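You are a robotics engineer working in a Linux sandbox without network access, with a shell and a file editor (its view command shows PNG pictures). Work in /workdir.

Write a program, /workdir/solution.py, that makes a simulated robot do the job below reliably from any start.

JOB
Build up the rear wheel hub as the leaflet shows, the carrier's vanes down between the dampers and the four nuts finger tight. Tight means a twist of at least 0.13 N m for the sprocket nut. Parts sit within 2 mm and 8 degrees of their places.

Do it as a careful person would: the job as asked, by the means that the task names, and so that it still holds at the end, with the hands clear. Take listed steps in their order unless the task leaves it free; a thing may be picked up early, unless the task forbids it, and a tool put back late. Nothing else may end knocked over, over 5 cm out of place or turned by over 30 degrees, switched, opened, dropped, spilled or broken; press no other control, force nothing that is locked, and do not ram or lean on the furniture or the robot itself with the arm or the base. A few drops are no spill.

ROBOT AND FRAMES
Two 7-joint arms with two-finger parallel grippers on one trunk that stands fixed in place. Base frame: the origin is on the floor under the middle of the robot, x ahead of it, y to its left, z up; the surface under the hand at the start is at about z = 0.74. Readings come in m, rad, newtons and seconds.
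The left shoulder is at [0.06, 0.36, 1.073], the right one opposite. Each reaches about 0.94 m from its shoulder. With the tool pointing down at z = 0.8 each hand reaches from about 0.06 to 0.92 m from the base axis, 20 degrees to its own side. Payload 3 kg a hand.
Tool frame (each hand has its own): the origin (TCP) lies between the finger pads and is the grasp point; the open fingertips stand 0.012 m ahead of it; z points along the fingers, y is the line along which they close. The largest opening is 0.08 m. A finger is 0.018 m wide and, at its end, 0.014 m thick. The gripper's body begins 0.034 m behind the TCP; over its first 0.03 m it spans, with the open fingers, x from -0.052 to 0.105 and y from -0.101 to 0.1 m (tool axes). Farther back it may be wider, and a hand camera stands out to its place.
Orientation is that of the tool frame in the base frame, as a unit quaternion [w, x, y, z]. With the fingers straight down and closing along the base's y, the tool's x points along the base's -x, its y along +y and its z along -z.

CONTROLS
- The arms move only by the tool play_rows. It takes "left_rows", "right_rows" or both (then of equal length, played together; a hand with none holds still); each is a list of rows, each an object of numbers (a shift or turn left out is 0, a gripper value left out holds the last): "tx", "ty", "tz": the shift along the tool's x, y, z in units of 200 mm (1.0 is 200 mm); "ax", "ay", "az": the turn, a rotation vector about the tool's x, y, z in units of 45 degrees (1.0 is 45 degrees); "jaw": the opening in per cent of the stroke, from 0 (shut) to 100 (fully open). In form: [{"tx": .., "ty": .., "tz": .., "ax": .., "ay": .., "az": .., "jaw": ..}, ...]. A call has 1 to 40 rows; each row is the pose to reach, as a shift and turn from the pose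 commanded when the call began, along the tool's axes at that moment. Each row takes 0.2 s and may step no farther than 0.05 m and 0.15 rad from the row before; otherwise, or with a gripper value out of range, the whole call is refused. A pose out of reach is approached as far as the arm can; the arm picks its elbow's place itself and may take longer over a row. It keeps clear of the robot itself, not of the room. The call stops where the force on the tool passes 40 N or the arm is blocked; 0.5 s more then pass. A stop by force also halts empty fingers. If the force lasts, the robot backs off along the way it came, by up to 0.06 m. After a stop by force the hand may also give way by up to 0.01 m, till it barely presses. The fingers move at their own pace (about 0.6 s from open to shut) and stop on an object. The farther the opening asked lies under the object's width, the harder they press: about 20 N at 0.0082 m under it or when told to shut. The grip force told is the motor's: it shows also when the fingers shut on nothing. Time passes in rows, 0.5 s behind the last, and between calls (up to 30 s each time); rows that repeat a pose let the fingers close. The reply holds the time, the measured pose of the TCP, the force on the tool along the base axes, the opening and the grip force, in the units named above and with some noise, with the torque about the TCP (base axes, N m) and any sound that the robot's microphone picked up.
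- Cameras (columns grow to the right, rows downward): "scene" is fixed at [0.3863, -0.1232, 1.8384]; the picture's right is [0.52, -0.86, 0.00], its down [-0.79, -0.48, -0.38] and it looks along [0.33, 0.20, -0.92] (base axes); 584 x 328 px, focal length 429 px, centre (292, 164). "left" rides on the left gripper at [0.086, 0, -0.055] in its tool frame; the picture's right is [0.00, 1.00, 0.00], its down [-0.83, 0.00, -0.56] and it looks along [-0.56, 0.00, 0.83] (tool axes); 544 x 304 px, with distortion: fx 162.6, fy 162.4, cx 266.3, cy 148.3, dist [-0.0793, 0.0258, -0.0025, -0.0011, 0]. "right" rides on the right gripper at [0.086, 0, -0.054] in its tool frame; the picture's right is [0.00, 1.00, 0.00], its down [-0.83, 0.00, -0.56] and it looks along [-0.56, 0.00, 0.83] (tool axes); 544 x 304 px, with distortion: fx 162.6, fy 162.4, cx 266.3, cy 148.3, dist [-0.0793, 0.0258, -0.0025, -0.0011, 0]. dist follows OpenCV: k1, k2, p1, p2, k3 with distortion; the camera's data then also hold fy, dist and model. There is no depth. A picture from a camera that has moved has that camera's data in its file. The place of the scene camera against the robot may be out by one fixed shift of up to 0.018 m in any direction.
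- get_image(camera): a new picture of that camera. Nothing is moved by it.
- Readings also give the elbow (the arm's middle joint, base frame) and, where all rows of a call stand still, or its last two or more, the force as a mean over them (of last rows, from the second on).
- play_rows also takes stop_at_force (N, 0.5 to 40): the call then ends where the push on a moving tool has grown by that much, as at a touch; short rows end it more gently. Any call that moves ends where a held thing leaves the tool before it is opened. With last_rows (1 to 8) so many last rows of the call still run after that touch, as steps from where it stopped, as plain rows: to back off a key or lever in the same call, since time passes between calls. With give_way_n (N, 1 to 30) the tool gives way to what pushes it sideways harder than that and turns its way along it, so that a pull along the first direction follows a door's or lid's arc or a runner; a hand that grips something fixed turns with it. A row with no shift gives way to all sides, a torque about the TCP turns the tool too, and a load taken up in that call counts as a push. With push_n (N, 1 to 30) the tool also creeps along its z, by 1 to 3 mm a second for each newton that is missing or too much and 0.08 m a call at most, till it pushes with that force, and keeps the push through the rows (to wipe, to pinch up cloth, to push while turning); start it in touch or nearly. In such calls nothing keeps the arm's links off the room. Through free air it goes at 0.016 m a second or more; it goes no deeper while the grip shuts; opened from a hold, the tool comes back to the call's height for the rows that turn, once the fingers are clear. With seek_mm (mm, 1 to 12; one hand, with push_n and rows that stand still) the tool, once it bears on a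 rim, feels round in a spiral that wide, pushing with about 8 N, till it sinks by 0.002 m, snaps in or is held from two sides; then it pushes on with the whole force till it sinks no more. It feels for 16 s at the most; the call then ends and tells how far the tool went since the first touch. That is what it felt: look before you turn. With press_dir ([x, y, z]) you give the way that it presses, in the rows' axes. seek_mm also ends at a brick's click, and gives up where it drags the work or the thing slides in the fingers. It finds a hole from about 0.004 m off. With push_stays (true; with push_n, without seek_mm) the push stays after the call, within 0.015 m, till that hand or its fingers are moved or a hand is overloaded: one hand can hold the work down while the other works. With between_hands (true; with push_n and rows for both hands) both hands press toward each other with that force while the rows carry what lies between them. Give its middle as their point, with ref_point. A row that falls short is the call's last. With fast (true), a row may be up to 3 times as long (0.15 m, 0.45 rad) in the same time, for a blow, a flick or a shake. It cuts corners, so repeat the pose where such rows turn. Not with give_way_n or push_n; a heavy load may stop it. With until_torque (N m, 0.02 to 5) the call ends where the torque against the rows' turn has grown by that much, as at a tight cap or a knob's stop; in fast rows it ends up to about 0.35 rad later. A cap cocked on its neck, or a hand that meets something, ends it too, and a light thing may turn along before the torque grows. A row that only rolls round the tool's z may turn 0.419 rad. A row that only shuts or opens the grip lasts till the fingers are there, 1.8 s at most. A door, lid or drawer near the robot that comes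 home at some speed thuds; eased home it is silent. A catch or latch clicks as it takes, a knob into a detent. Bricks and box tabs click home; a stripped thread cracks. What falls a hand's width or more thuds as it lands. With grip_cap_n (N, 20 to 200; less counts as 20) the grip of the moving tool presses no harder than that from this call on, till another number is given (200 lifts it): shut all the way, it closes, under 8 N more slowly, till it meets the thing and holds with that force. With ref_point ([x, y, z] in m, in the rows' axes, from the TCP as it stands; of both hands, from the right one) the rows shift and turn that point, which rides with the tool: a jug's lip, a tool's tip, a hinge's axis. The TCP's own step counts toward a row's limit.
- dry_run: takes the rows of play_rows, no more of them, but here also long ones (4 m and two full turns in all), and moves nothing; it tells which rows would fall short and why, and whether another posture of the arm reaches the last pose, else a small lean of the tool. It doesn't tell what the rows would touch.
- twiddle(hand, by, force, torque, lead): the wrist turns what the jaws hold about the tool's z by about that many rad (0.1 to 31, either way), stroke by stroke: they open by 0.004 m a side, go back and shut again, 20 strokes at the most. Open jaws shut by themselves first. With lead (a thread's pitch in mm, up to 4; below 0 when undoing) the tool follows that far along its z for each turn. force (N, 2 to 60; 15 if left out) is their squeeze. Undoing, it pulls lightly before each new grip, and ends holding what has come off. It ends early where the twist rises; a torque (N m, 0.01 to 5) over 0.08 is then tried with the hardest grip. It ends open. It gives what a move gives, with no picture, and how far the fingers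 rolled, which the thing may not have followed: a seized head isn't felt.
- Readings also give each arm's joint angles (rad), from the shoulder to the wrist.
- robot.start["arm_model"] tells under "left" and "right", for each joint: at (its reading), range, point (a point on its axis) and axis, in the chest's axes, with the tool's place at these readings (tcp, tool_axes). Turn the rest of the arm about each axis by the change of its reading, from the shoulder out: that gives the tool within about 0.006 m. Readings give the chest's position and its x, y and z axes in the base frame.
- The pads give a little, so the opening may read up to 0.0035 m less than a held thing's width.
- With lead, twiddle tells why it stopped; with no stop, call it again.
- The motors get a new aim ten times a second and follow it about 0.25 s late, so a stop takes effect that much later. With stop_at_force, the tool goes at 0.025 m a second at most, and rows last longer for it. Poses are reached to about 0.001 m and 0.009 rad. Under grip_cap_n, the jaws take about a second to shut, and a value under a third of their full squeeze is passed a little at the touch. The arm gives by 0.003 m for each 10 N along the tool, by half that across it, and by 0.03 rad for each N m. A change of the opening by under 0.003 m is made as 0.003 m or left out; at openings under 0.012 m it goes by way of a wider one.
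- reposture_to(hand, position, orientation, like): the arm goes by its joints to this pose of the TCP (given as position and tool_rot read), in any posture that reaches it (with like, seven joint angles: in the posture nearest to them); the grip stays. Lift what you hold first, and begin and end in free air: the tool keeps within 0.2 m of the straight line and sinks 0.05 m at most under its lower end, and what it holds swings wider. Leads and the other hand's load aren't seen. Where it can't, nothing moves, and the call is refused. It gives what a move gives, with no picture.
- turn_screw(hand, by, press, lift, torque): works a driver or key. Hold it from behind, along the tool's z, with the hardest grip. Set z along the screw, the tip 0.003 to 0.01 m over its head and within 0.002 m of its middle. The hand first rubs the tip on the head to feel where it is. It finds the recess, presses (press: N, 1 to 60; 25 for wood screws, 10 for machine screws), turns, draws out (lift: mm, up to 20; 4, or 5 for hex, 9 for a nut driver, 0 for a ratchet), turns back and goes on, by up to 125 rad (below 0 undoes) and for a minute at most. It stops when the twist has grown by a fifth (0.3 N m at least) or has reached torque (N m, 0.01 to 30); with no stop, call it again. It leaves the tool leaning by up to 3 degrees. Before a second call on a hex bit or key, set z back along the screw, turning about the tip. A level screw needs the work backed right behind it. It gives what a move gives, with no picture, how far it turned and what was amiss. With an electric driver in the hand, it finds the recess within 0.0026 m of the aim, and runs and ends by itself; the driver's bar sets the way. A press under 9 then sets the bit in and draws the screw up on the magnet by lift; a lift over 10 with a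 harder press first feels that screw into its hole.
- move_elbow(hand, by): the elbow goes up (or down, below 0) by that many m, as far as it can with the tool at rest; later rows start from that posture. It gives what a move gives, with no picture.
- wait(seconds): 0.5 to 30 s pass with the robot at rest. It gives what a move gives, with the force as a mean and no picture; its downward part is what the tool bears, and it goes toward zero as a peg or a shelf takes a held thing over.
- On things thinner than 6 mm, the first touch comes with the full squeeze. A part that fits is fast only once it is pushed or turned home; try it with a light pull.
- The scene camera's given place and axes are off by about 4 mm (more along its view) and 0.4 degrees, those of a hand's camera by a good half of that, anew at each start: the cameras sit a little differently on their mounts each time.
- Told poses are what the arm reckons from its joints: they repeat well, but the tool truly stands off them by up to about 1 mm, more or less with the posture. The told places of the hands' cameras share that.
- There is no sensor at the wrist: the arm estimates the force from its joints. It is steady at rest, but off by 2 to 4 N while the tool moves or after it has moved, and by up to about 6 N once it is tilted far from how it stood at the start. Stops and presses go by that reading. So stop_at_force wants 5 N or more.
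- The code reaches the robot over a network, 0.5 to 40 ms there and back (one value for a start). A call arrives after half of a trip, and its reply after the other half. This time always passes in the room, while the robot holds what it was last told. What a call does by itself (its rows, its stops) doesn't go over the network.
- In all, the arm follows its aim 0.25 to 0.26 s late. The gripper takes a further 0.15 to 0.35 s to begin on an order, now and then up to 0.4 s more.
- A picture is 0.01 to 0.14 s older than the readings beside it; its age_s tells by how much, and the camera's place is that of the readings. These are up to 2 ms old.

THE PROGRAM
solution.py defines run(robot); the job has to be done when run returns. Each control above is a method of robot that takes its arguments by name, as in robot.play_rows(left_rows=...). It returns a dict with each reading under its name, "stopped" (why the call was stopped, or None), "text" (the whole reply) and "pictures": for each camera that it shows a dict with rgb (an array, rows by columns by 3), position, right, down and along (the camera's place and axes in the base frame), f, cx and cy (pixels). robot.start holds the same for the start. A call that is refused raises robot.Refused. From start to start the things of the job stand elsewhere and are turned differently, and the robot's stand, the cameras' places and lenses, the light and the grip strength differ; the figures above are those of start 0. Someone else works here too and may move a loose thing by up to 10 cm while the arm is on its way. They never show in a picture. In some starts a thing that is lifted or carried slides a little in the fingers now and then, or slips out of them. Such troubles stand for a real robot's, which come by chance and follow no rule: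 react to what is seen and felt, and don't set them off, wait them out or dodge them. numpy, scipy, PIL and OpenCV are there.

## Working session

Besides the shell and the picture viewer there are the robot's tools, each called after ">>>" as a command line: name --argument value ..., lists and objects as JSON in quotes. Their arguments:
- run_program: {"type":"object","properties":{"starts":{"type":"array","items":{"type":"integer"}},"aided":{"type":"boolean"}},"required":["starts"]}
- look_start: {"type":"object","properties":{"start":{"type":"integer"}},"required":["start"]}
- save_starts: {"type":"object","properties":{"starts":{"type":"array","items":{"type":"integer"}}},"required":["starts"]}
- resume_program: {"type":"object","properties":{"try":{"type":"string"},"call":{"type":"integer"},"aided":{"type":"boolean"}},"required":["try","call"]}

Start 0 reads:
clock: 0.0
left_position: [0.4548, 0.3925, 1.1001]
left_tool_rot: [-0.001, 0.001, 1.0, 0.0]
left_force: [0.0, 0.0, 0.0]
left_wrist_torque: [0.0, 0.0, 0.0]
left_opening: 0.0799
left_grasp_force: 0.1
left_joint angles: [-0.105, -0.489, 0.019, 2.485, 0.01, 1.147, -0.093]
left_elbow: [-0.0151, 0.351, 1.3909]
right_position: [0.6085, -0.093, 1.1454]
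right_tool_rot: [0.0, 0.0, 1.0, 0.0]
right_force: [0.0, 0.0, 0.0]
right_wrist_torque: [0.0, 0.0, 0.0]
right_opening: 0.0799
right_grasp_force: 0.0
right_joint angles: [0.374, 0.154, 0.086, 1.681, -0.014, 1.307, 0.463]
right_elbow: [0.178, -0.3059, 1.3729]
chest position: [0.0001, 0.0002, 1.0729]
chest axes: [[1.0, -0.0002, 0.0], [0.0002, 1.0, 0.0], [0.0, 0.0, 1.0]]
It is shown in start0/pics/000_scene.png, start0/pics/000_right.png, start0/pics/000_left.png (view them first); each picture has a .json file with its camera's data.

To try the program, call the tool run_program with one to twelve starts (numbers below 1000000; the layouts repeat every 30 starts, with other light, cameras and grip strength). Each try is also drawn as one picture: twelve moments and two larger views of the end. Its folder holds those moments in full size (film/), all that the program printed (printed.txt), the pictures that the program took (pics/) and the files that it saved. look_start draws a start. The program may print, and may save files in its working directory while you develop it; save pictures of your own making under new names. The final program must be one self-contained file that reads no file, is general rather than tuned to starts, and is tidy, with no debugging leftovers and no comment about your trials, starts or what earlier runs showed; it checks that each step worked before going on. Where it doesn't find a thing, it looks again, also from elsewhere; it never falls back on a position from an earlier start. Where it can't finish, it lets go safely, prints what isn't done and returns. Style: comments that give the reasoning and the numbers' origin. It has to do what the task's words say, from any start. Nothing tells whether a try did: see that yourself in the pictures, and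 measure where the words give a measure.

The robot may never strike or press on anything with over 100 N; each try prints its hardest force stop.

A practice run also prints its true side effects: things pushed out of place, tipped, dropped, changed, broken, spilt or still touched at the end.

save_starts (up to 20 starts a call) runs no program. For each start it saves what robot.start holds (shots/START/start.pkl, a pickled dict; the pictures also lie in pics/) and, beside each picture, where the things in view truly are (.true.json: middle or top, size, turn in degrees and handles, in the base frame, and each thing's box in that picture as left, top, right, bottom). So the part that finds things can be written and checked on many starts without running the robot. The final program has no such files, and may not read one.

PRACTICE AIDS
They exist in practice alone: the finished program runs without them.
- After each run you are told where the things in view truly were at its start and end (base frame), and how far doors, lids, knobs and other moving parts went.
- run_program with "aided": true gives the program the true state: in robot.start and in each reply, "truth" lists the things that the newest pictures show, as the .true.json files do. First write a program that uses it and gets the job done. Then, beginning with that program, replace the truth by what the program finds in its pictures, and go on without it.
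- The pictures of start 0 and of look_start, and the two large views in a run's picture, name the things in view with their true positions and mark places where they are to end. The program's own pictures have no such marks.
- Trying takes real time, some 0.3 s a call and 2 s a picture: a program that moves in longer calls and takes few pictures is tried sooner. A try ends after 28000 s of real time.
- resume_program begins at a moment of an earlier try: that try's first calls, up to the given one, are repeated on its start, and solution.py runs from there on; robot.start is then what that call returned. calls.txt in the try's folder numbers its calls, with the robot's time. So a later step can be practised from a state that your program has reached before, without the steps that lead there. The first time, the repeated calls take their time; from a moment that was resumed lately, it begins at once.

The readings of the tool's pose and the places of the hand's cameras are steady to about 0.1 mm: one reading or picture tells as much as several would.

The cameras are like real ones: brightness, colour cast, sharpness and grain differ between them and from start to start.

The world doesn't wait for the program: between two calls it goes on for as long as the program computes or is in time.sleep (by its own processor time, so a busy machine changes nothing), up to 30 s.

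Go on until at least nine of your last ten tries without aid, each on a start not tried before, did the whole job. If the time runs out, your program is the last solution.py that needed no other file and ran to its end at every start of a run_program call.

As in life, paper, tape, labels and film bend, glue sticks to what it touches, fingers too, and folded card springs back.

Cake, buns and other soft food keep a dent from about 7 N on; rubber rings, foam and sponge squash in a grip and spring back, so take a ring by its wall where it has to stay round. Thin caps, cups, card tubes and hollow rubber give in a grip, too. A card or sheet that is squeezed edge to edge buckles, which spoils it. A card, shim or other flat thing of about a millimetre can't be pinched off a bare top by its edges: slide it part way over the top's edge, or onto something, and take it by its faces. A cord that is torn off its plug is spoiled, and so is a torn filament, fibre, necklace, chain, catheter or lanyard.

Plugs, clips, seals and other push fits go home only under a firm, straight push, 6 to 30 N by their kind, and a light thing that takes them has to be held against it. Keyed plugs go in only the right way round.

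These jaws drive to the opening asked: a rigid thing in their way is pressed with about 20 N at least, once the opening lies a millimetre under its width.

```bash
cd /workdir; ls -laR . | head -50; for f in start0/pics/*.json; do echo $f; cat $f; echo; done; nproc; free -g; python3 -c "import numpy, scipy, cv2, PIL; print(numpy.__version__, scipy.__version__, cv2.__version__, PIL.__version__)"; python3 --version; pip list 2>/dev/null
```

```text
.:
total 16
drwxr-xr-x  4 agent agent 4096 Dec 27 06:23 .
drwxr-xr-x 22 root  root  4096 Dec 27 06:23 ..
drwxr-xr-x  2 agent agent 4096 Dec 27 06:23 pics
drwxr-xr-x  3 agent agent 4096 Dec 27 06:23 start0

./pics:
total 8
drwxr-xr-x 2 agent agent 4096 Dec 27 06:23 .
drwxr-xr-x 4 agent agent 4096 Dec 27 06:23 ..

./start0:
total 12
drwxr-xr-x 3 agent agent 4096 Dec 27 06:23 .
drwxr-xr-x 4 agent agent 4096 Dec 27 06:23 ..
drwxr-xr-x 2 agent agent 4096 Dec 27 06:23 pics

./start0/pics:
total 924
drwxr-xr-x 2 agent agent   4096 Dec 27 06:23 .
drwxr-xr-x 3 agent agent   4096 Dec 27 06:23 ..
-rw-r--r-- 1 agent agent    274 Jan  1  1970 000_left.json
-rw-r--r-- 1 agent agent 265259 Jan  1  1970 000_left.png
-rw-r--r-- 1 agent agent    276 Jan  1  1970 000_right.json
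-rw-r--r-- 1 agent agent 288209 Jan  1  1970 000_right.png
-rw-r--r-- 1 agent agent    199 Jan  1  1970 000_scene.json
-rw-r--r-- 1 agent agent 365194 Jan  1  1970 000_scene.png
start0/pics/000_left.json
{"position": [0.3691, 0.3928, 1.1537], "right": [0.001, 1.0, 0.0009], "down": [0.8284, -0.0013, 0.5601], "along": [0.5601, 0.0003, -0.8284], "f": 162.6, "cx": 266.3, "cy": 148.3, "fy": 162.4, "dist": [-0.0793, 0.0258, -0.0025, -0.0011, 0], "model": "radial", "age_s": 0.083}
start0/pics/000_right.json
{"position": [0.5234, -0.0924, 1.2006], "right": [0.0003, 1.0, 0.0019], "down": [0.8275, -0.0013, 0.5615], "along": [0.5615, 0.0013, -0.8275], "f": 162.6, "cx": 266.3, "cy": 148.3, "fy": 162.4, "dist": [-0.0793, 0.0258, -0.0025, -0.0011, 0], "model": "radial", "age_s": 0.094}
start0/pics/000_scene.json
{"position": [0.3863, -0.1232, 1.8384], "right": [0.5172, -0.8559, 0.0], "down": [-0.7911, -0.4781, -0.3815], "along": [0.3265, 0.1973, -0.9244], "f": 428.6, "cx": 292.0, "cy": 164.0, "age_s": 0.094}
2
               total        used        free      shared  buff/cache   available
Mem:               3           0           3           0           0           3
Swap:              0           0           0
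2.3.5 1.16.1 4.12.0 12.3.0
Python 3.13.15
```

View /workdir/start0/pics/000_scene.png

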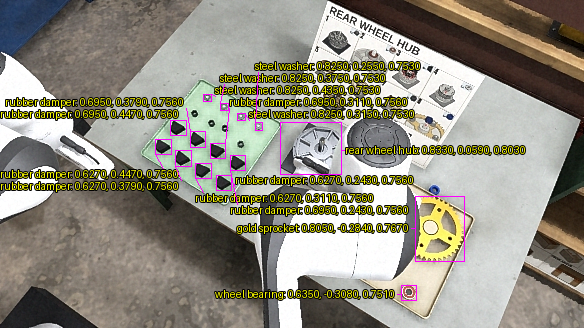

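View /workdir/start0/pics/000_right.png

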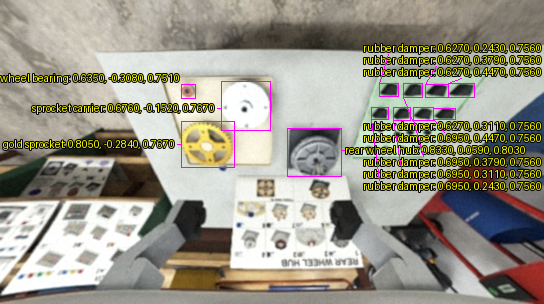

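View /workdir/start0/pics/000_left.png

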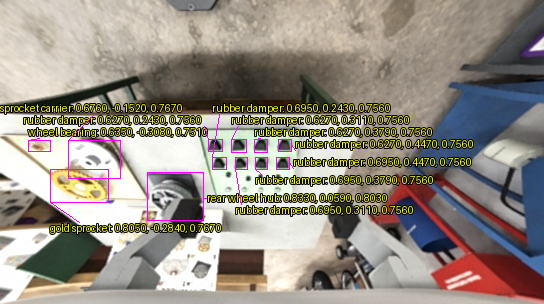

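>>> save_starts --starts '[0,1,2,3,4,5,6,7,8,9,10,11,12,13,14,15,16,17,18,19]'

```text
shots/0: start.pkl, pics/000_scene.true.json, pics/000_right.true.json, pics/000_left.true.json
shots/1: start.pkl, pics/000_scene.true.json, pics/000_right.true.json, pics/000_left.true.json
shots/2: start.pkl, pics/000_scene.true.json, pics/000_right.true.json, pics/000_left.true.json
shots/3: start.pkl, pics/000_scene.true.json, pics/000_right.true.json, pics/000_left.true.json
shots/4: start.pkl, pics/000_scene.true.json, pics/000_right.true.json, pics/000_left.true.json
shots/5: start.pkl, pics/000_scene.true.json, pics/000_right.true.json, pics/000_left.true.json
shots/6: start.pkl, pics/000_scene.true.json, pics/000_right.true.json, pics/000_left.true.json
shots/7: start.pkl, pics/000_scene.true.json, pics/000_right.true.json, pics/000_left.true.json
shots/8: start.pkl, pics/000_scene.true.json, pics/000_right.true.json, pics/000_left.true.json
shots/9: start.pkl, pics/000_scene.true.json, pics/000_right.true.json, pics/000_left.true.json
shots/10: start.pkl, pics/000_scene.true.json, pics/000_right.true.json, pics/000_left.true.json
shots/11: start.pkl, pics/000_scene.true.json, pics/000_right.true.json, pics/000_left.true.json
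shots/12: start.pkl, pics/000_scene.true.json, pics/000_right.true.json, pics/000_left.true.json
shots/13: start.pkl, pics/000_scene.true.json, pics/000_right.true.json, pics/000_left.true.json
shots/14: start.pkl, pics/000_scene.true.json, pics/000_right.true.json, pics/000_left.true.json
shots/15: start.pkl, pics/000_scene.true.json, pics/000_right.true.json, pics/000_left.true.json
shots/16: start.pkl, pics/000_scene.true.json, pics/000_right.true.json, pics/000_left.true.json
shots/17: start.pkl, pics/000_scene.true.json, pics/000_right.true.json, pics/000_left.true.json
shots/18: start.pkl, pics/000_scene.true.json, pics/000_right.true.json, pics/000_left.true.json
shots/19: start.pkl, pics/000_scene.true.json, pics/000_right.true.json, pics/000_left.true.json
```

>>> look_start --start 1

```text
clock: 0.0
left_position: [0.5253, 0.2815, 1.1338]
left_tool_rot: [0.0, 0.0, 1.0, -0.001]
left_force: [0.0, 0.0, 0.0]
left_wrist_torque: [0.0, 0.0, 0.0]
left_opening: 0.08
left_grasp_force: 0.1
left_joint angles: [0.059, -0.271, 0.098, 2.201, 0.03, 1.21, 0.143]
left_elbow: [0.0541, 0.3521, 1.399]
right_position: [0.4056, -0.0636, 1.0898]
right_tool_rot: [0.0, 0.0, 1.0, 0.0]
right_force: [0.0, 0.0, 0.0]
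right_wrist_torque: [0.0, 0.0, 0.0]
right_opening: 0.08
right_grasp_force: 0.1
right_joint angles: [0.553, -0.295, 0.147, 2.339, 0.047, 1.096, 0.67]
right_elbow: [0.0421, -0.3571, 1.3989]
chest position: [-0.0, 0.0001, 1.0731]
chest axes: [[1.0, 0.0, 0.0], [0.0, 1.0, 0.0], [0.0, 0.0, 1.0]]
pictures: runs/002_start1/pics/000_scene.png, runs/002_start1/pics/000_right.png, runs/002_start1/pics/000_left.png
```

>>> save_starts --starts '[20,21,22,23,24,25,26,27,28,29]'

```text
shots/20: start.pkl, pics/000_scene.true.json, pics/000_right.true.json, pics/000_left.true.json
shots/21: start.pkl, pics/000_scene.true.json, pics/000_right.true.json, pics/000_left.true.json
shots/22: start.pkl, pics/000_scene.true.json, pics/000_right.true.json, pics/000_left.true.json
shots/23: start.pkl, pics/000_scene.true.json, pics/000_right.true.json, pics/000_left.true.json
shots/24: start.pkl, pics/000_scene.true.json, pics/000_right.true.json, pics/000_left.true.json
shots/25: start.pkl, pics/000_scene.true.json, pics/000_right.true.json, pics/000_left.true.json
shots/26: start.pkl, pics/000_scene.true.json, pics/000_right.true.json, pics/000_left.true.json
shots/27: start.pkl, pics/000_scene.true.json, pics/000_right.true.json, pics/000_left.true.json
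shots/28: start.pkl, pics/000_scene.true.json, pics/000_right.true.json, pics/000_left.true.json
shots/29: start.pkl, pics/000_scene.true.json, pics/000_right.true.json, pics/000_left.true.json
```

```bash
cd /workdir; ls -R shots/0; cat shots/0/pics/000_scene.true.json; echo; cat shots/0/pics/000_right.true.json; echo; python3 -c "
import pickle
d=pickle.load(open('shots/0/start.pkl','rb'))
for k,v in d.items():
    if k=='pictures':
        for c,p in v.items(): print(c,{a:(b.shape if a=='rgb' else b) for a,b in p.items()})
    else: print(k,':',v)
"
```

```text
shots/0:
pics
start.pkl

shots/0/pics:
000_left.json
000_left.png
000_left.true.json
000_right.json
000_right.png
000_right.true.json
000_scene.json
000_scene.png
000_scene.true.json
{"time_s": 0.0, "things": [{"name": "rear wheel hub", "centre": [0.833, 0.059, 0.803], "size": [0.16, 0.16, 0.126], "yaw": -89.0, "tilt": 0, "foot_top_z": [0.74, 0.866], "box": [280, 122, 341, 174]}, {"name": "wheel bearing", "centre": [0.635, -0.308, 0.751], "size": [0.035, 0.035, 0.014], "yaw": -4.0, "tilt": 0, "foot_top_z": [0.744, 0.758], "box": [401, 285, 416, 300]}, {"name": "rubber damper", "centre": [0.627, 0.447, 0.756], "size": [0.028, 0.039, 0.024], "yaw": 0.0, "tilt": 0, "foot_top_z": [0.744, 0.768], "box": [155, 139, 171, 154]}, {"name": "rubber damper", "centre": [0.627, 0.379, 0.756], "size": [0.028, 0.039, 0.024], "yaw": -6.0, "tilt": 0, "foot_top_z": [0.744, 0.768], "box": [175, 150, 191, 166]}, {"name": "rubber damper", "centre": [0.627, 0.311, 0.756], "size": [0.028, 0.039, 0.024], "yaw": 7.0, "tilt": 0, "foot_top_z": [0.744, 0.768], "box": [195, 163, 211, 178]}, {"name": "rubber damper", "centre": [0.627, 0.243, 0.756], "size": [0.028, 0.039, 0.024], "yaw": -2.0, "tilt": 0, "foot_top_z": [0.744, 0.768], "box":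 [216, 175, 231, 190]}, {"name": "rubber damper", "centre": [0.695, 0.447, 0.756], "size": [0.028, 0.039, 0.024], "yaw": 0.0, "tilt": 0, "foot_top_z": [0.744, 0.768], "box": [170, 120, 186, 135]}, {"name": "rubber damper", "centre": [0.695, 0.379, 0.756], "size": [0.028, 0.039, 0.024], "yaw": -6.0, "tilt": 0, "foot_top_z": [0.744, 0.768], "box": [190, 131, 205, 147]}, {"name": "rubber damper", "centre": [0.695, 0.311, 0.756], "size": [0.028, 0.039, 0.024], "yaw": 7.0, "tilt": 0, "foot_top_z": [0.744, 0.768], "box": [210, 143, 225, 158]}, {"name": "rubber damper", "centre": [0.695, 0.243, 0.756], "size": [0.028, 0.039, 0.024], "yaw": -2.0, "tilt": 0, "foot_top_z": [0.744, 0.768], "box": [230, 155, 245, 170]}, {"name": "sprocket carrier", "centre": [0.676, -0.152, 0.767], "size": [0.134, 0.134, 0.046], "yaw": -90.0, "tilt": 0, "foot_top_z": [0.744, 0.79]}, {"name": "gold sprocket", "centre": [0.805, -0.284, 0.767], "size": [0.169, 0.169, 0.006], "yaw": -90.0, "tilt": 0, "foot_top_z": [0.764, 0.77], "box": [415, 196, 464, 261]}, {"name": "steel washer", "centre": [0.825, 0.435, 0.753], "size": [0.022, 0.022, 0.003], "yaw": -90.0, "tilt": 0, "foot_top_z": [0.752, 0.755], "box": [203, 94, 211, 101]}, {"name": "steel washer", "centre": [0.825, 0.375, 0.753], "size": [0.022, 0.022, 0.003], "yaw": -90.0, "tilt": 0, "foot_top_z": [0.752, 0.755], "box": [220, 103, 228, 110]}, {"name": "steel washer", "centre": [0.825, 0.315, 0.753], "size": [0.022, 0.022, 0.003], "yaw": -90.0, "tilt": 0, "foot_top_z": [0.752, 0.755], "box": [237, 113, 245, 120]}, {"name": "steel washer", "centre": [0.825, 0.255, 0.753], "size": [0.022, 0.022, 0.003], "yaw": -90.0, "tilt": 0, "foot_top_z": [0.752, 0.755], "box": [255, 122, 262, 130]}]}
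{"time_s": 0.0, "things": [{"name": "rear wheel hub", "centre": [0.833, 0.059, 0.803], "size": [0.16, 0.16, 0.126], "yaw": -89.0, "tilt": 0, "foot_top_z": [0.74, 0.866], "box": [287, 128, 341, 176]}, {"name": "wheel bearing", "centre": [0.635, -0.308, 0.751], "size": [0.035, 0.035, 0.014], "yaw": -4.0, "tilt": 0, "foot_top_z": [0.744, 0.758], "box": [181, 84, 195, 98]}, {"name": "rubber damper", "centre": [0.627, 0.447, 0.756], "size": [0.028, 0.039, 0.024], "yaw": 0.0, "tilt": 0, "foot_top_z": [0.744, 0.768], "box": [448, 83, 474, 97]}, {"name": "rubber damper", "centre": [0.627, 0.379, 0.756], "size": [0.028, 0.039, 0.024], "yaw": -6.0, "tilt": 0, "foot_top_z": [0.744, 0.768], "box": [425, 84, 448, 97]}, {"name": "rubber damper", "centre": [0.627, 0.311, 0.756], "size": [0.028, 0.039, 0.024], "yaw": 7.0, "tilt": 0, "foot_top_z": [0.744, 0.768], "box": [403, 83, 422, 97]}, {"name": "rubber damper", "centre": [0.627, 0.243, 0.756], "size": [0.028, 0.039, 0.024], "yaw": -2.0, "tilt": 0, "foot_top_z": [0.744, 0.768], "box": [379, 83, 398, 96]}, {"name": "rubber damper", "centre": [0.695, 0.447, 0.756], "size": [0.028, 0.039, 0.024], "yaw": 0.0, "tilt": 0, "foot_top_z": [0.744, 0.768], "box": [433, 108, 455, 119]}, {"name": "rubber damper", "centre": [0.695, 0.379, 0.756], "size": [0.028, 0.039, 0.024], "yaw": -6.0, "tilt": 0, "foot_top_z": [0.744, 0.768], "box": [413, 107, 433, 120]}, {"name": "rubber damper", "centre": [0.695, 0.311, 0.756], "size": [0.028, 0.039, 0.024], "yaw": 7.0, "tilt": 0, "foot_top_z": [0.744, 0.768], "box": [393, 107, 410, 120]}, {"name": "rubber damper", "centre": [0.695, 0.243, 0.756], "size": [0.028, 0.039, 0.024], "yaw": -2.0, "tilt": 0, "foot_top_z": [0.744, 0.768], "box": [371, 107, 388, 119]}, {"name": "sprocket carrier", "centre": [0.676, -0.152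, 0.767], "size": [0.134, 0.134, 0.046], "yaw": -90.0, "tilt": 0, "foot_top_z": [0.744, 0.79], "box": [221, 81, 270, 130]}, {"name": "gold sprocket", "centre": [0.805, -0.284, 0.767], "size": [0.169, 0.169, 0.006], "yaw": -90.0, "tilt": 0, "foot_top_z": [0.764, 0.77], "box": [181, 121, 234, 167]}, {"name": "steel washer", "centre": [0.825, 0.435, 0.753], "size": [0.022, 0.022, 0.003], "yaw": -90.0, "tilt": 0, "foot_top_z": [0.752, 0.755]}, {"name": "steel washer", "centre": [0.825, 0.375, 0.753], "size": [0.022, 0.022, 0.003], "yaw": -90.0, "tilt": 0, "foot_top_z": [0.752, 0.755]}, {"name": "steel washer", "centre": [0.825, 0.315, 0.753], "size": [0.022, 0.022, 0.003], "yaw": -90.0, "tilt": 0, "foot_top_z": [0.752, 0.755]}, {"name": "steel washer", "centre": [0.825, 0.255, 0.753], "size": [0.022, 0.022, 0.003], "yaw": -90.0, "tilt": 0, "foot_top_z": [0.752, 0.755]}]}
stopped : None
text : clock: 0.0
left_position: [0.4548, 0.3925, 1.1001]
left_tool_rot: [-0.001, 0.001, 1.0, 0.0]
left_force: [0.0, 0.0, 0.0]
left_wrist_torque: [0.0, 0.0, 0.0]
left_opening: 0.0799
left_grasp_force: 0.1
left_joint angles: [-0.105, -0.489, 0.019, 2.485, 0.01, 1.147, -0.093]
left_elbow: [-0.0151, 0.351, 1.3909]
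right_position: [0.6085, -0.093, 1.1454]
right_tool_rot: [0.0, 0.0, 1.0, 0.0]
right_force: [0.0, 0.0, 0.0]
right_wrist_torque: [0.0, 0.0, 0.0]
right_opening: 0.0799
right_grasp_force: 0.0
right_joint angles: [0.374, 0.154, 0.086, 1.681, -0.014, 1.307, 0.463]
right_elbow: [0.178, -0.3059, 1.3729]
chest position: [0.0001, 0.0002, 1.0729]
chest axes: [[1.0, -0.0002, 0.0], [0.0002, 1.0, 0.0], [0.0, 0.0, 1.0]]
clock : 0.0
left_position : [0.4548, 0.3925, 1.1001]
left_tool_rot : [-0.001, 0.001, 1.0, 0.0]
left_force : [0.0, 0.0, 0.0]
left_wrist_torque : [0.0, 0.0, 0.0]
left_opening : 0.0799
left_grasp_force : 0.1
left_joint angles : [-0.105, -0.489, 0.019, 2.485, 0.01, 1.147, -0.093]
left_elbow : [-0.0151, 0.351, 1.3909]
right_position : [0.6085, -0.093, 1.1454]
right_tool_rot : [0.0, 0.0, 1.0, 0.0]
right_force : [0.0, 0.0, 0.0]
right_wrist_torque : [0.0, 0.0, 0.0]
right_opening : 0.0799
right_grasp_force : 0.0
right_joint angles : [0.374, 0.154, 0.086, 1.681, -0.014, 1.307, 0.463]
right_elbow : [0.178, -0.3059, 1.3729]
chest position : [0.0001, 0.0002, 1.0729]
chest axes : [[1.0, -0.0002, 0.0], [0.0002, 1.0, 0.0], [0.0, 0.0, 1.0]]
scene {'position': array([ 0.3863, -0.1232,  1.8384]), 'right': array([ 0.5172, -0.8559,  0.    ]), 'down': array([-0.7911, -0.4781, -0.3815]), 'along': array([ 0.3265,  0.1973, -0.9244]), 'f': 428.6, 'cx': 292.0, 'cy': 164.0, 'age_s': 0.094, 'rgb': (328, 584, 3)}
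right {'position': array([ 0.5234, -0.0924,  1.2006]), 'right': array([3.0e-04, 1.0e+00, 1.9e-03]), 'down': array([ 0.8275, -0.0013,  0.5615]), 'along': array([ 0.5615,  0.0013, -0.8275]), 'f': 162.6, 'cx': 266.3, 'cy': 148.3, 'fy': 162.4, 'dist': array([-0.0793,  0.0258, -0.0025, -0.0011,  0.    ]), 'model': 'radial', 'age_s': 0.094, 'rgb': (304, 544, 3)}
left {'position': array([0.3691, 0.3928, 1.1537]), 'right': array([1.e-03, 1.e+00, 9.e-04]), 'down': array([ 0.8284, -0.0013,  0.5601]), 'along': array([ 5.601e-01,  3.000e-04, -8.284e-01]), 'f': 162.6, 'cx': 266.3, 'cy': 148.3, 'fy': 162.4, 'dist': array([-0.0793,  0.0258, -0.0025, -0.0011,  0.    ]), 'model': 'radial', 'age_s': 0.083, 'rgb': (304, 544, 3)}
arm_model : {'left': {'at': [-0.10472, -0.48817, 0.0192, 2.485, 0.01065, 1.14633, -0.09303], 'range': [[-2.86234, 2.86234], [-1.72788, 1.72788], [-2.86234, 2.86234], [0.10472, 3.03687], [-2.86234, 2.86234], [-0.57596, 3.12414], [-3.64774, 2.07694]], 'point': [[0.06, 0.36, 0.0], [0.06, 0.36, 0.0], [-0.0874, 0.3445, 0.2791], [-0.0148, 0.3505, 0.3178], [0.3674, 0.3849, 0.2342], [0.3674, 0.3849, 0.2342], [0.4549, 0.3929, 0.127]], 'axis': [[0.0, 0.0, -1.0], [-0.1045, 0.9945, 0.0], [0.4665, 0.049, -0.8832], [-0.0875, 0.9961, 0.009], [-0.9068, -0.0834, 0.4133], [-0.0919, 0.9958, -0.0007], [0.0016, 0.0009, 1.0]], 'slides': [False, False, False, False, False, False, False], 'tcp': [0.4547, 0.3928, 0.027], 'tool_axes': [[-1.0, 0.0009, 0.0016], [0.0009, 1.0, -0.0009], [-0.0016, -0.0009, -1.0]]}, 'right': {'at': [0.37385, 0.15394, 0.0857, 1.68075, -0.01361, 1.3076, 0.46251], 'range': [[-2.86234, 2.86234], [-1.72788, 1.72788], [-2.86234, 2.86234], [0.10472, 3.03687], [-2.86234, 2.86234], [-0.57596, 3.12414], [-3.64774, 2.07694]], 'point': [[0.06, -0.36, 0.0], [0.06, -0.36, 0.0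], [0.1051, -0.3423, 0.3123], [0.1782, -0.3061, 0.2997], [0.5298, -0.1322, 0.2794], [0.5298, -0.1322, 0.2794], [0.6085, -0.093, 0.1724]], 'axis': [[0.0, 0.0, 1.0], [-0.3652, 0.9309, 0.0], [0.1428, 0.056, 0.9882], [-0.4426, 0.8966, 0.0131], [0.8643, 0.4304, -0.2603], [-0.4458, 0.8951, 0.0], [-0.0001, 0.0, -1.0]], 'slides': [False, False, False, False, False, False, False], 'tcp': [0.6085, -0.093, 0.0724], 'tool_axes': [[-1.0, 0.0005, 0.0001], [0.0005, 1.0, 0.0], [-0.0001, 0.0, -1.0]]}}
```

```bash
cd /workdir; python3 -c "
import json,glob
for s in range(30):
    things={}
    for c in ['scene','right','left']:
        d=json.load(open(f'shots/{s}/pics/000_{c}.true.json'))
        for t in d['things']:
            things[(t['name'],tuple(t['centre']))]=t
    print('---',s)
    for k,t in sorted(things.items()):
        if s<4 or t['name'] not in('rubber damper','steel washer'):
            print('  ',t['name'],t['centre'],t['size'],t['yaw'],t['foot_top_z'], {a:b for a,b in t.items() if a not in ('name','centre','size','yaw','foot_top_z','box','tilt')})
    print('   n dampers',sum(1 for k in things if k[0]=='rubber damper'))
"
```

```text
--- 0
   gold sprocket [0.805, -0.284, 0.767] [0.169, 0.169, 0.006] -90.0 [0.764, 0.77] {}
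   rear wheel hub [0.833, 0.059, 0.803] [0.16, 0.16, 0.126] -89.0 [0.74, 0.866] {}
   rubber damper [0.627, 0.243, 0.756] [0.028, 0.039, 0.024] -2.0 [0.744, 0.768] {}
   rubber damper [0.627, 0.311, 0.756] [0.028, 0.039, 0.024] 7.0 [0.744, 0.768] {}
   rubber damper [0.627, 0.379, 0.756] [0.028, 0.039, 0.024] -6.0 [0.744, 0.768] {}
   rubber damper [0.627, 0.447, 0.756] [0.028, 0.039, 0.024] 0.0 [0.744, 0.768] {}
   rubber damper [0.695, 0.243, 0.756] [0.028, 0.039, 0.024] -2.0 [0.744, 0.768] {}
   rubber damper [0.695, 0.311, 0.756] [0.028, 0.039, 0.024] 7.0 [0.744, 0.768] {}
   rubber damper [0.695, 0.379, 0.756] [0.028, 0.039, 0.024] -6.0 [0.744, 0.768] {}
   rubber damper [0.695, 0.447, 0.756] [0.028, 0.039, 0.024] 0.0 [0.744, 0.768] {}
   sprocket carrier [0.676, -0.152, 0.767] [0.134, 0.134, 0.046] -90.0 [0.744, 0.79] {}
   steel washer [0.825, 0.255, 0.753] [0.022, 0.022, 0.003] -90.0 [0.752, 0.755] {}
   steel washer [0.825, 0.315, 0.753] [0.022, 0.022, 0.003] -90.0 [0.752, 0.755] {}
   steel washer [0.825, 0.375, 0.753] [0.022, 0.022, 0.003] -90.0 [0.752, 0.755] {}
   steel washer [0.825, 0.435, 0.753] [0.022, 0.022, 0.003] -90.0 [0.752, 0.755] {}
   wheel bearing [0.635, -0.308, 0.751] [0.035, 0.035, 0.014] -4.0 [0.744, 0.758] {}
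   n dampers 8
--- 1
   gold sprocket [0.786, -0.317, 0.767] [0.169, 0.169, 0.006] -90.0 [0.764, 0.77] {}
   rear wheel hub [0.839, 0.01, 0.803] [0.16, 0.16, 0.126] -88.0 [0.74, 0.866] {}
   rubber damper [0.614, 0.334, 0.756] [0.028, 0.039, 0.024] -38.0 [0.744, 0.768] {}
   rubber damper [0.627, 0.193, 0.756] [0.028, 0.039, 0.024] -2.0 [0.744, 0.768] {}
   rubber damper [0.627, 0.261, 0.756] [0.028, 0.039, 0.024] 7.0 [0.744, 0.768] {}
   rubber damper [0.627, 0.397, 0.756] [0.028, 0.039, 0.024] 0.0 [0.744, 0.768] {}
   rubber damper [0.695, 0.261, 0.756] [0.028, 0.039, 0.024] 7.0 [0.744, 0.768] {}
   rubber damper [0.695, 0.329, 0.756] [0.028, 0.039, 0.024] -6.0 [0.744, 0.768] {}
   rubber damper [0.695, 0.397, 0.756] [0.028, 0.039, 0.024] 0.0 [0.744, 0.768] {}
   rubber damper [0.701, 0.181, 0.756] [0.028, 0.039, 0.024] 117.0 [0.744, 0.768] {}
   sprocket carrier [0.656, -0.186, 0.767] [0.134, 0.134, 0.046] -90.0 [0.744, 0.79] {}
   steel washer [0.825, 0.205, 0.753] [0.022, 0.022, 0.003] -90.0 [0.752, 0.755] {}
   steel washer [0.825, 0.265, 0.753] [0.022, 0.022, 0.003] -90.0 [0.752, 0.755] {}
   steel washer [0.825, 0.325, 0.753] [0.022, 0.022, 0.003] -90.0 [0.752, 0.755] {}
   steel washer [0.825, 0.385, 0.753] [0.022, 0.022, 0.003] -90.0 [0.752, 0.755] {}
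   wheel bearing [0.632, -0.295, 0.751] [0.035, 0.035, 0.014] 71.0 [0.744, 0.758] {}
   n dampers 8
--- 2
   gold sprocket [0.786, -0.317, 0.767] [0.169, 0.169, 0.006] -90.0 [0.764, 0.77] {}
   rear wheel hub [0.829, 0.024, 0.803] [0.16, 0.16, 0.126] -86.0 [0.74, 0.866] {}
   rubber damper [0.621, 0.198, 0.756] [0.028, 0.039, 0.024] -5.0 [0.744, 0.768] {}
   rubber damper [0.624, 0.266, 0.756] [0.028, 0.039, 0.024] 4.0 [0.744, 0.768] {}
   rubber damper [0.63, 0.402, 0.756] [0.028, 0.039, 0.024] -3.0 [0.744, 0.768] {}
   rubber damper [0.635, 0.327, 0.756] [0.028, 0.039, 0.024] -141.0 [0.744, 0.768] {}
   rubber damper [0.689, 0.195, 0.756] [0.028, 0.039, 0.024] -5.0 [0.744, 0.768] {}
   rubber damper [0.692, 0.263, 0.756] [0.028, 0.039, 0.024] 4.0 [0.744, 0.768] {}
   rubber damper [0.695, 0.331, 0.756] [0.028, 0.039, 0.024] -9.0 [0.744, 0.768] {}
   rubber damper [0.698, 0.399, 0.756] [0.028, 0.039, 0.024] -3.0 [0.744, 0.768] {}
   sprocket carrier [0.656, -0.186, 0.767] [0.134, 0.134, 0.046] -90.0 [0.744, 0.79] {}
   steel washer [0.819, 0.201, 0.753] [0.022, 0.022, 0.003] -93.0 [0.752, 0.755] {}
   steel washer [0.822, 0.261, 0.753] [0.022, 0.022, 0.003] -93.0 [0.752, 0.755] {}
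   steel washer [0.825, 0.321, 0.753] [0.022, 0.022, 0.003] -93.0 [0.752, 0.755] {}
   steel washer [0.828, 0.381, 0.753] [0.022, 0.022, 0.003] -93.0 [0.752, 0.755] {}
   wheel bearing [0.672, -0.346, 0.751] [0.035, 0.035, 0.014] 165.0 [0.744, 0.758] {}
   n dampers 8
--- 3
   gold sprocket [0.786, -0.467, 0.767] [0.169, 0.169, 0.006] -90.0 [0.764, 0.77] {}
   rear wheel hub [0.831, -0.113, 0.803] [0.16, 0.16, 0.126] -97.0 [0.74, 0.866] {}
   rubber damper [0.625, 0.161, 0.756] [0.028, 0.039, 0.024] -89.0 [0.744, 0.768] {}
   rubber damper [0.627, 0.043, 0.756] [0.028, 0.039, 0.024] -2.0 [0.744, 0.768] {}
   rubber damper [0.627, 0.111, 0.756] [0.028, 0.039, 0.024] 7.0 [0.744, 0.768] {}
   rubber damper [0.627, 0.247, 0.756] [0.028, 0.039, 0.024] 0.0 [0.744, 0.768] {}
   rubber damper [0.695, 0.043, 0.756] [0.028, 0.039, 0.024] -2.0 [0.744, 0.768] {}
   rubber damper [0.695, 0.111, 0.756] [0.028, 0.039, 0.024] 7.0 [0.744, 0.768] {}
   rubber damper [0.695, 0.179, 0.756] [0.028, 0.039, 0.024] -6.0 [0.744, 0.768] {}
   rubber damper [0.695, 0.247, 0.756] [0.028, 0.039, 0.024] 0.0 [0.744, 0.768] {}
   sprocket carrier [0.656, -0.336, 0.767] [0.134, 0.134, 0.046] -90.0 [0.744, 0.79] {}
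   steel washer [0.825, 0.055, 0.753] [0.022, 0.022, 0.003] -90.0 [0.752, 0.755] {}
   steel washer [0.825, 0.115, 0.753] [0.022, 0.022, 0.003] -90.0 [0.752, 0.755] {}
   steel washer [0.825, 0.175, 0.753] [0.022, 0.022, 0.003] -90.0 [0.752, 0.755] {}
   steel washer [0.825, 0.235, 0.753] [0.022, 0.022, 0.003] -90.0 [0.752, 0.755] {}
   wheel bearing [0.651, -0.456, 0.751] [0.035, 0.035, 0.014] 75.0 [0.744, 0.758] {}
   n dampers 8
--- 4
   gold sprocket [0.786, -0.367, 0.767] [0.169, 0.169, 0.006] -90.0 [0.764, 0.77] {}
   rear wheel hub [0.829, -0.03, 0.803] [0.16, 0.16, 0.126] -104.0 [0.74, 0.866] {}
   sprocket carrier [0.656, -0.236, 0.767] [0.134, 0.134, 0.046] -90.0 [0.744, 0.79] {}
   wheel bearing [0.631, -0.34, 0.751] [0.035, 0.035, 0.014] 70.0 [0.744, 0.758] {}
   n dampers 8
--- 5
   blue axle collar [0.82, -0.31, 0.751] [0.026, 0.026, 0.014] -90.0 [0.744, 0.758] {}
   gold sprocket [0.786, -0.467, 0.767] [0.169, 0.169, 0.006] -90.0 [0.764, 0.77] {}
   rear wheel hub [0.836, -0.136, 0.803] [0.16, 0.16, 0.126] -87.0 [0.74, 0.866] {}
   sprocket carrier [0.656, -0.336, 0.767] [0.134, 0.134, 0.046] -90.0 [0.744, 0.79] {}
   sprocket nut [0.78, 0.115, 0.749] [0.017, 0.02, 0.011] -94.0 [0.744, 0.755] {}
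   sprocket nut [0.788, 0.157, 0.749] [0.017, 0.02, 0.011] -130.0 [0.744, 0.755] {}
   sprocket nut [0.789, 0.235, 0.749] [0.017, 0.02, 0.011] -94.0 [0.744, 0.755] {}
   wheel bearing [0.64, -0.49, 0.751] [0.035, 0.035, 0.014] -90.0 [0.744, 0.758] {}
   n dampers 8
--- 6
   gold sprocket [0.792, -0.39, 0.767] [0.169, 0.169, 0.006] -94.0 [0.764, 0.77] {}
   rear wheel hub [0.832, -0.036, 0.803] [0.16, 0.16, 0.126] -84.0 [0.74, 0.866] {}
   sprocket carrier [0.672, -0.249, 0.767] [0.134, 0.134, 0.046] -94.0 [0.744, 0.79] {}
   wheel bearing [0.625, -0.368, 0.751] [0.035, 0.035, 0.014] -172.0 [0.744, 0.758] {}
   n dampers 8
--- 7
   gold sprocket [0.786, -0.367, 0.767] [0.169, 0.169, 0.006] -90.0 [0.764, 0.77] {}
   rear wheel hub [0.842, -0.056, 0.803] [0.16, 0.16, 0.126] -85.0 [0.74, 0.866] {}
   sprocket carrier [0.656, -0.236, 0.767] [0.134, 0.134, 0.046] -90.0 [0.744, 0.79] {}
   wheel bearing [0.657, -0.385, 0.751] [0.035, 0.035, 0.014] 124.0 [0.744, 0.758] {}
   n dampers 8
--- 8
   gold sprocket [0.786, -0.467, 0.767] [0.169, 0.169, 0.006] -90.0 [0.764, 0.77] {}
   rear wheel hub [0.826, -0.128, 0.803] [0.16, 0.16, 0.126] -85.0 [0.74, 0.866] {}
   sprocket carrier [0.656, -0.336, 0.767] [0.134, 0.134, 0.046] -90.0 [0.744, 0.79] {}
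   wheel bearing [0.625, -0.503, 0.751] [0.035, 0.035, 0.014] 178.0 [0.744, 0.758] {}
   n dampers 8
--- 9
   gold sprocket [0.786, -0.467, 0.767] [0.169, 0.169, 0.006] -90.0 [0.764, 0.77] {}
   rear wheel hub [0.829, -0.113, 0.803] [0.16, 0.16, 0.126] -90.0 [0.74, 0.866] {}
   sprocket carrier [0.656, -0.336, 0.767] [0.134, 0.134, 0.046] -90.0 [0.744, 0.79] {}
   wheel bearing [0.64, -0.49, 0.751] [0.035, 0.035, 0.014] -90.0 [0.744, 0.758] {}
   n dampers 8
--- 10
   gold sprocket [0.786, -0.367, 0.767] [0.169, 0.169, 0.006] -90.0 [0.764, 0.77] {}
   rear wheel hub [0.83, -0.03, 0.803] [0.16, 0.16, 0.126] -84.0 [0.74, 0.866] {}
   sprocket carrier [0.656, -0.236, 0.767] [0.134, 0.134, 0.046] -90.0 [0.744, 0.79] {}
   wheel bearing [0.672, -0.369, 0.751] [0.035, 0.035, 0.014] -138.0 [0.744, 0.758] {}
   n dampers 8
--- 11
   gold sprocket [0.786, -0.367, 0.767] [0.169, 0.169, 0.006] -90.0 [0.764, 0.77] {}
   rear wheel hub [0.83, -0.048, 0.803] [0.16, 0.16, 0.126] -88.0 [0.74, 0.866] {}
   sprocket carrier [0.656, -0.236, 0.767] [0.134, 0.134, 0.046] -90.0 [0.744, 0.79] {}
   wheel bearing [0.65, -0.36, 0.751] [0.035, 0.035, 0.014] 57.0 [0.744, 0.758] {}
   n dampers 8
--- 12
   gold sprocket [0.786, -0.367, 0.767] [0.169, 0.169, 0.006] -90.0 [0.764, 0.77] {}
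   rear wheel hub [0.829, -0.054, 0.803] [0.16, 0.16, 0.126] -85.0 [0.74, 0.866] {}
   sprocket carrier [0.656, -0.236, 0.767] [0.134, 0.134, 0.046] -90.0 [0.744, 0.79] {}
   wheel bearing [0.649, -0.418, 0.751] [0.035, 0.035, 0.014] -132.0 [0.744, 0.758] {}
   n dampers 8
--- 13
   gold sprocket [0.786, -0.417, 0.767] [0.169, 0.169, 0.006] -90.0 [0.764, 0.77] {}
   rear wheel hub [0.829, -0.093, 0.803] [0.16, 0.16, 0.126] -92.0 [0.74, 0.866] {}
   sprocket carrier [0.656, -0.286, 0.767] [0.134, 0.134, 0.046] -90.0 [0.744, 0.79] {}
   wheel bearing [0.655, -0.4, 0.751] [0.035, 0.035, 0.014] 97.0 [0.744, 0.758] {}
   n dampers 8
--- 14
   gold sprocket [0.786, -0.367, 0.767] [0.169, 0.169, 0.006] -90.0 [0.764, 0.77] {}
   rear wheel hub [0.829, -0.04, 0.803] [0.16, 0.16, 0.126] -91.0 [0.74, 0.866] {}
   sprocket carrier [0.656, -0.236, 0.767] [0.134, 0.134, 0.046] -90.0 [0.744, 0.79] {}
   wheel bearing [0.673, -0.39, 0.751] [0.035, 0.035, 0.014] -140.0 [0.744, 0.758] {}
   n dampers 8
--- 15
   gold sprocket [0.786, -0.417, 0.767] [0.169, 0.169, 0.006] -90.0 [0.764, 0.77] {}
   rear wheel hub [0.837, -0.084, 0.803] [0.16, 0.16, 0.126] -90.0 [0.74, 0.866] {}
   sprocket carrier [0.656, -0.286, 0.767] [0.134, 0.134, 0.046] -90.0 [0.744, 0.79] {}
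   wheel bearing [0.614, -0.447, 0.751] [0.035, 0.035, 0.014] 88.0 [0.744, 0.758] {}
   n dampers 8
--- 16
   gold sprocket [0.786, -0.417, 0.767] [0.169, 0.169, 0.006] -90.0 [0.764, 0.77] {}
   rear wheel hub [0.832, -0.077, 0.803] [0.16, 0.16, 0.126] -97.0 [0.74, 0.866] {}
   sprocket carrier [0.656, -0.286, 0.767] [0.134, 0.134, 0.046] -90.0 [0.744, 0.79] {}
   wheel bearing [0.64, -0.44, 0.751] [0.035, 0.035, 0.014] -90.0 [0.744, 0.758] {}
   n dampers 8
--- 17
   gold sprocket [0.786, -0.367, 0.767] [0.169, 0.169, 0.006] -90.0 [0.764, 0.77] {}
   rear wheel hub [0.83, -0.02, 0.803] [0.16, 0.16, 0.126] -94.0 [0.74, 0.866] {}
   sprocket carrier [0.656, -0.236, 0.767] [0.134, 0.134, 0.046] -90.0 [0.744, 0.79] {}
   wheel bearing [0.669, -0.395, 0.751] [0.035, 0.035, 0.014] 14.0 [0.744, 0.758] {}
   n dampers 8
--- 18
   gold sprocket [0.786, -0.367, 0.767] [0.169, 0.169, 0.006] -90.0 [0.764, 0.77] {}
   rear wheel hub [0.841, -0.033, 0.803] [0.16, 0.16, 0.126] -90.0 [0.74, 0.866] {}
   sprocket carrier [0.656, -0.236, 0.767] [0.134, 0.134, 0.046] -90.0 [0.744, 0.79] {}
   wheel bearing [0.641, -0.347, 0.751] [0.035, 0.035, 0.014] 57.0 [0.744, 0.758] {}
   n dampers 8
--- 19
   gold sprocket [0.786, -0.317, 0.767] [0.169, 0.169, 0.006] -90.0 [0.764, 0.77] {}
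   rear wheel hub [0.83, 0.02, 0.803] [0.16, 0.16, 0.126] -90.0 [0.74, 0.866] {}
   sprocket carrier [0.656, -0.186, 0.767] [0.134, 0.134, 0.046] -90.0 [0.744, 0.79] {}
   wheel bearing [0.675, -0.346, 0.751] [0.035, 0.035, 0.014] 49.0 [0.744, 0.758] {}
   n dampers 8
--- 20
   gold sprocket [0.786, -0.467, 0.767] [0.169, 0.169, 0.006] -90.0 [0.764, 0.77] {}
   rear wheel hub [0.839, -0.103, 0.803] [0.16, 0.16, 0.126] -94.0 [0.74, 0.866] {}
   sprocket carrier [0.656, -0.336, 0.767] [0.134, 0.134, 0.046] -90.0 [0.744, 0.79] {}
   wheel bearing [0.632, -0.533, 0.751] [0.035, 0.035, 0.014] -93.0 [0.744, 0.758] {}
   n dampers 8
--- 21
   gold sprocket [0.786, -0.367, 0.767] [0.169, 0.169, 0.006] -90.0 [0.764, 0.77] {}
   rear wheel hub [0.838, -0.005, 0.803] [0.16, 0.16, 0.126] -85.0 [0.74, 0.866] {}
   sprocket carrier [0.656, -0.236, 0.767] [0.134, 0.134, 0.046] -90.0 [0.744, 0.79] {}
   wheel bearing [0.644, -0.343, 0.751] [0.035, 0.035, 0.014] -116.0 [0.744, 0.758] {}
   n dampers 8
--- 22
   gold sprocket [0.786, -0.467, 0.767] [0.169, 0.169, 0.006] -90.0 [0.764, 0.77] {}
   rear wheel hub [0.827, -0.126, 0.803] [0.16, 0.16, 0.126] -86.0 [0.74, 0.866] {}
   sprocket carrier [0.656, -0.336, 0.767] [0.134, 0.134, 0.046] -90.0 [0.744, 0.79] {}
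   wheel bearing [0.616, -0.465, 0.751] [0.035, 0.035, 0.014] 43.0 [0.744, 0.758] {}
   n dampers 8
--- 23
   gold sprocket [0.786, -0.417, 0.767] [0.169, 0.169, 0.006] -90.0 [0.764, 0.77] {}
   rear wheel hub [0.83, -0.099, 0.803] [0.16, 0.16, 0.126] -92.0 [0.74, 0.866] {}
   sprocket carrier [0.656, -0.286, 0.767] [0.134, 0.134, 0.046] -90.0 [0.744, 0.79] {}
   wheel bearing [0.657, -0.421, 0.751] [0.035, 0.035, 0.014] 144.0 [0.744, 0.758] {}
   n dampers 8
--- 24
   gold sprocket [0.786, -0.467, 0.767] [0.169, 0.169, 0.006] -90.0 [0.764, 0.77] {}
   rear wheel hub [0.829, -0.131, 0.803] [0.16, 0.16, 0.126] -97.0 [0.74, 0.866] {}
   sprocket carrier [0.656, -0.336, 0.767] [0.134, 0.134, 0.046] -90.0 [0.744, 0.79] {}
   wheel bearing [0.64, -0.439, 0.751] [0.035, 0.035, 0.014] 66.0 [0.744, 0.758] {}
   n dampers 8
--- 25
   gold sprocket [0.786, -0.367, 0.767] [0.169, 0.169, 0.006] -90.0 [0.764, 0.77] {}
   rear wheel hub [0.832, -0.041, 0.803] [0.16, 0.16, 0.126] -95.0 [0.74, 0.866] {}
   sprocket carrier [0.656, -0.236, 0.767] [0.134, 0.134, 0.046] -90.0 [0.744, 0.79] {}
   wheel bearing [0.624, -0.414, 0.751] [0.035, 0.035, 0.014] 134.0 [0.744, 0.758] {}
   n dampers 8
--- 26
   gold sprocket [0.786, -0.417, 0.767] [0.169, 0.169, 0.006] -90.0 [0.764, 0.77] {}
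   rear wheel hub [0.836, -0.103, 0.803] [0.16, 0.16, 0.126] -98.0 [0.74, 0.866] {}
   sprocket carrier [0.656, -0.286, 0.767] [0.134, 0.134, 0.046] -90.0 [0.744, 0.79] {}
   wheel bearing [0.638, -0.391, 0.751] [0.035, 0.035, 0.014] 140.0 [0.744, 0.758] {}
   n dampers 8
--- 27
   gold sprocket [0.786, -0.267, 0.767] [0.169, 0.169, 0.006] -90.0 [0.764, 0.77] {}
   rear wheel hub [0.84, 0.048, 0.803] [0.16, 0.16, 0.126] -84.0 [0.74, 0.866] {}
   sprocket carrier [0.656, -0.136, 0.767] [0.134, 0.134, 0.046] -90.0 [0.744, 0.79] {}
   wheel bearing [0.675, -0.249, 0.751] [0.035, 0.035, 0.014] -29.0 [0.744, 0.758] {}
   n dampers 8
--- 28
   gold sprocket [0.786, -0.467, 0.767] [0.169, 0.169, 0.006] -90.0 [0.764, 0.77] {}
   rear wheel hub [0.836, -0.111, 0.803] [0.16, 0.16, 0.126] -96.0 [0.74, 0.866] {}
   sprocket carrier [0.656, -0.336, 0.767] [0.134, 0.134, 0.046] -90.0 [0.744, 0.79] {}
   wheel bearing [0.644, -0.537, 0.751] [0.035, 0.035, 0.014] 106.0 [0.744, 0.758] {}
   n dampers 8
--- 29
   gold sprocket [0.786, -0.267, 0.767] [0.169, 0.169, 0.006] -90.0 [0.764, 0.77] {}
   rear wheel hub [0.836, 0.055, 0.803] [0.16, 0.16, 0.126] -86.0 [0.74, 0.866] {}
   sprocket carrier [0.656, -0.136, 0.767] [0.134, 0.134, 0.046] -90.0 [0.744, 0.79] {}
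   wheel bearing [0.622, -0.268, 0.751] [0.035, 0.035, 0.014] 10.0 [0.744, 0.758] {}
   n dampers 8
```

```bash
cd /workdir; mkdir -p tmp; python3 -c "
import cv2,numpy as np
for k in range(3):
    ims=[cv2.imread(f'shots/{s}/pics/000_scene.png') for s in range(k*12,min(30,k*12+12))]
    print([i.shape for i in ims])
    ims=[cv2.resize(i,(584,328)) for i in ims]
    while len(ims)%3: ims.append(np.zeros_like(ims[0]))
    cv2.imwrite(f'tmp/m{k}.png',np.vstack([np.hstack(ims[i:i+3]) for i in range(0,len(ims),3)]))
"
```

```text
[(328, 584, 3), (328, 584, 3), (328, 584, 3), (328, 584, 3), (328, 584, 3), (328, 584, 3), (328, 584, 3), (328, 584, 3), (328, 584, 3), (328, 584, 3), (328, 584, 3), (328, 584, 3)]
[(328, 584, 3), (328, 584, 3), (328, 584, 3), (328, 584, 3), (328, 584, 3), (328, 584, 3), (328, 584, 3), (328, 584, 3), (328, 584, 3), (328, 584, 3), (328, 584, 3), (328, 584, 3)]
[(328, 584, 3), (328, 584, 3), (328, 584, 3), (328, 584, 3), (328, 584, 3), (328, 584, 3)]
```

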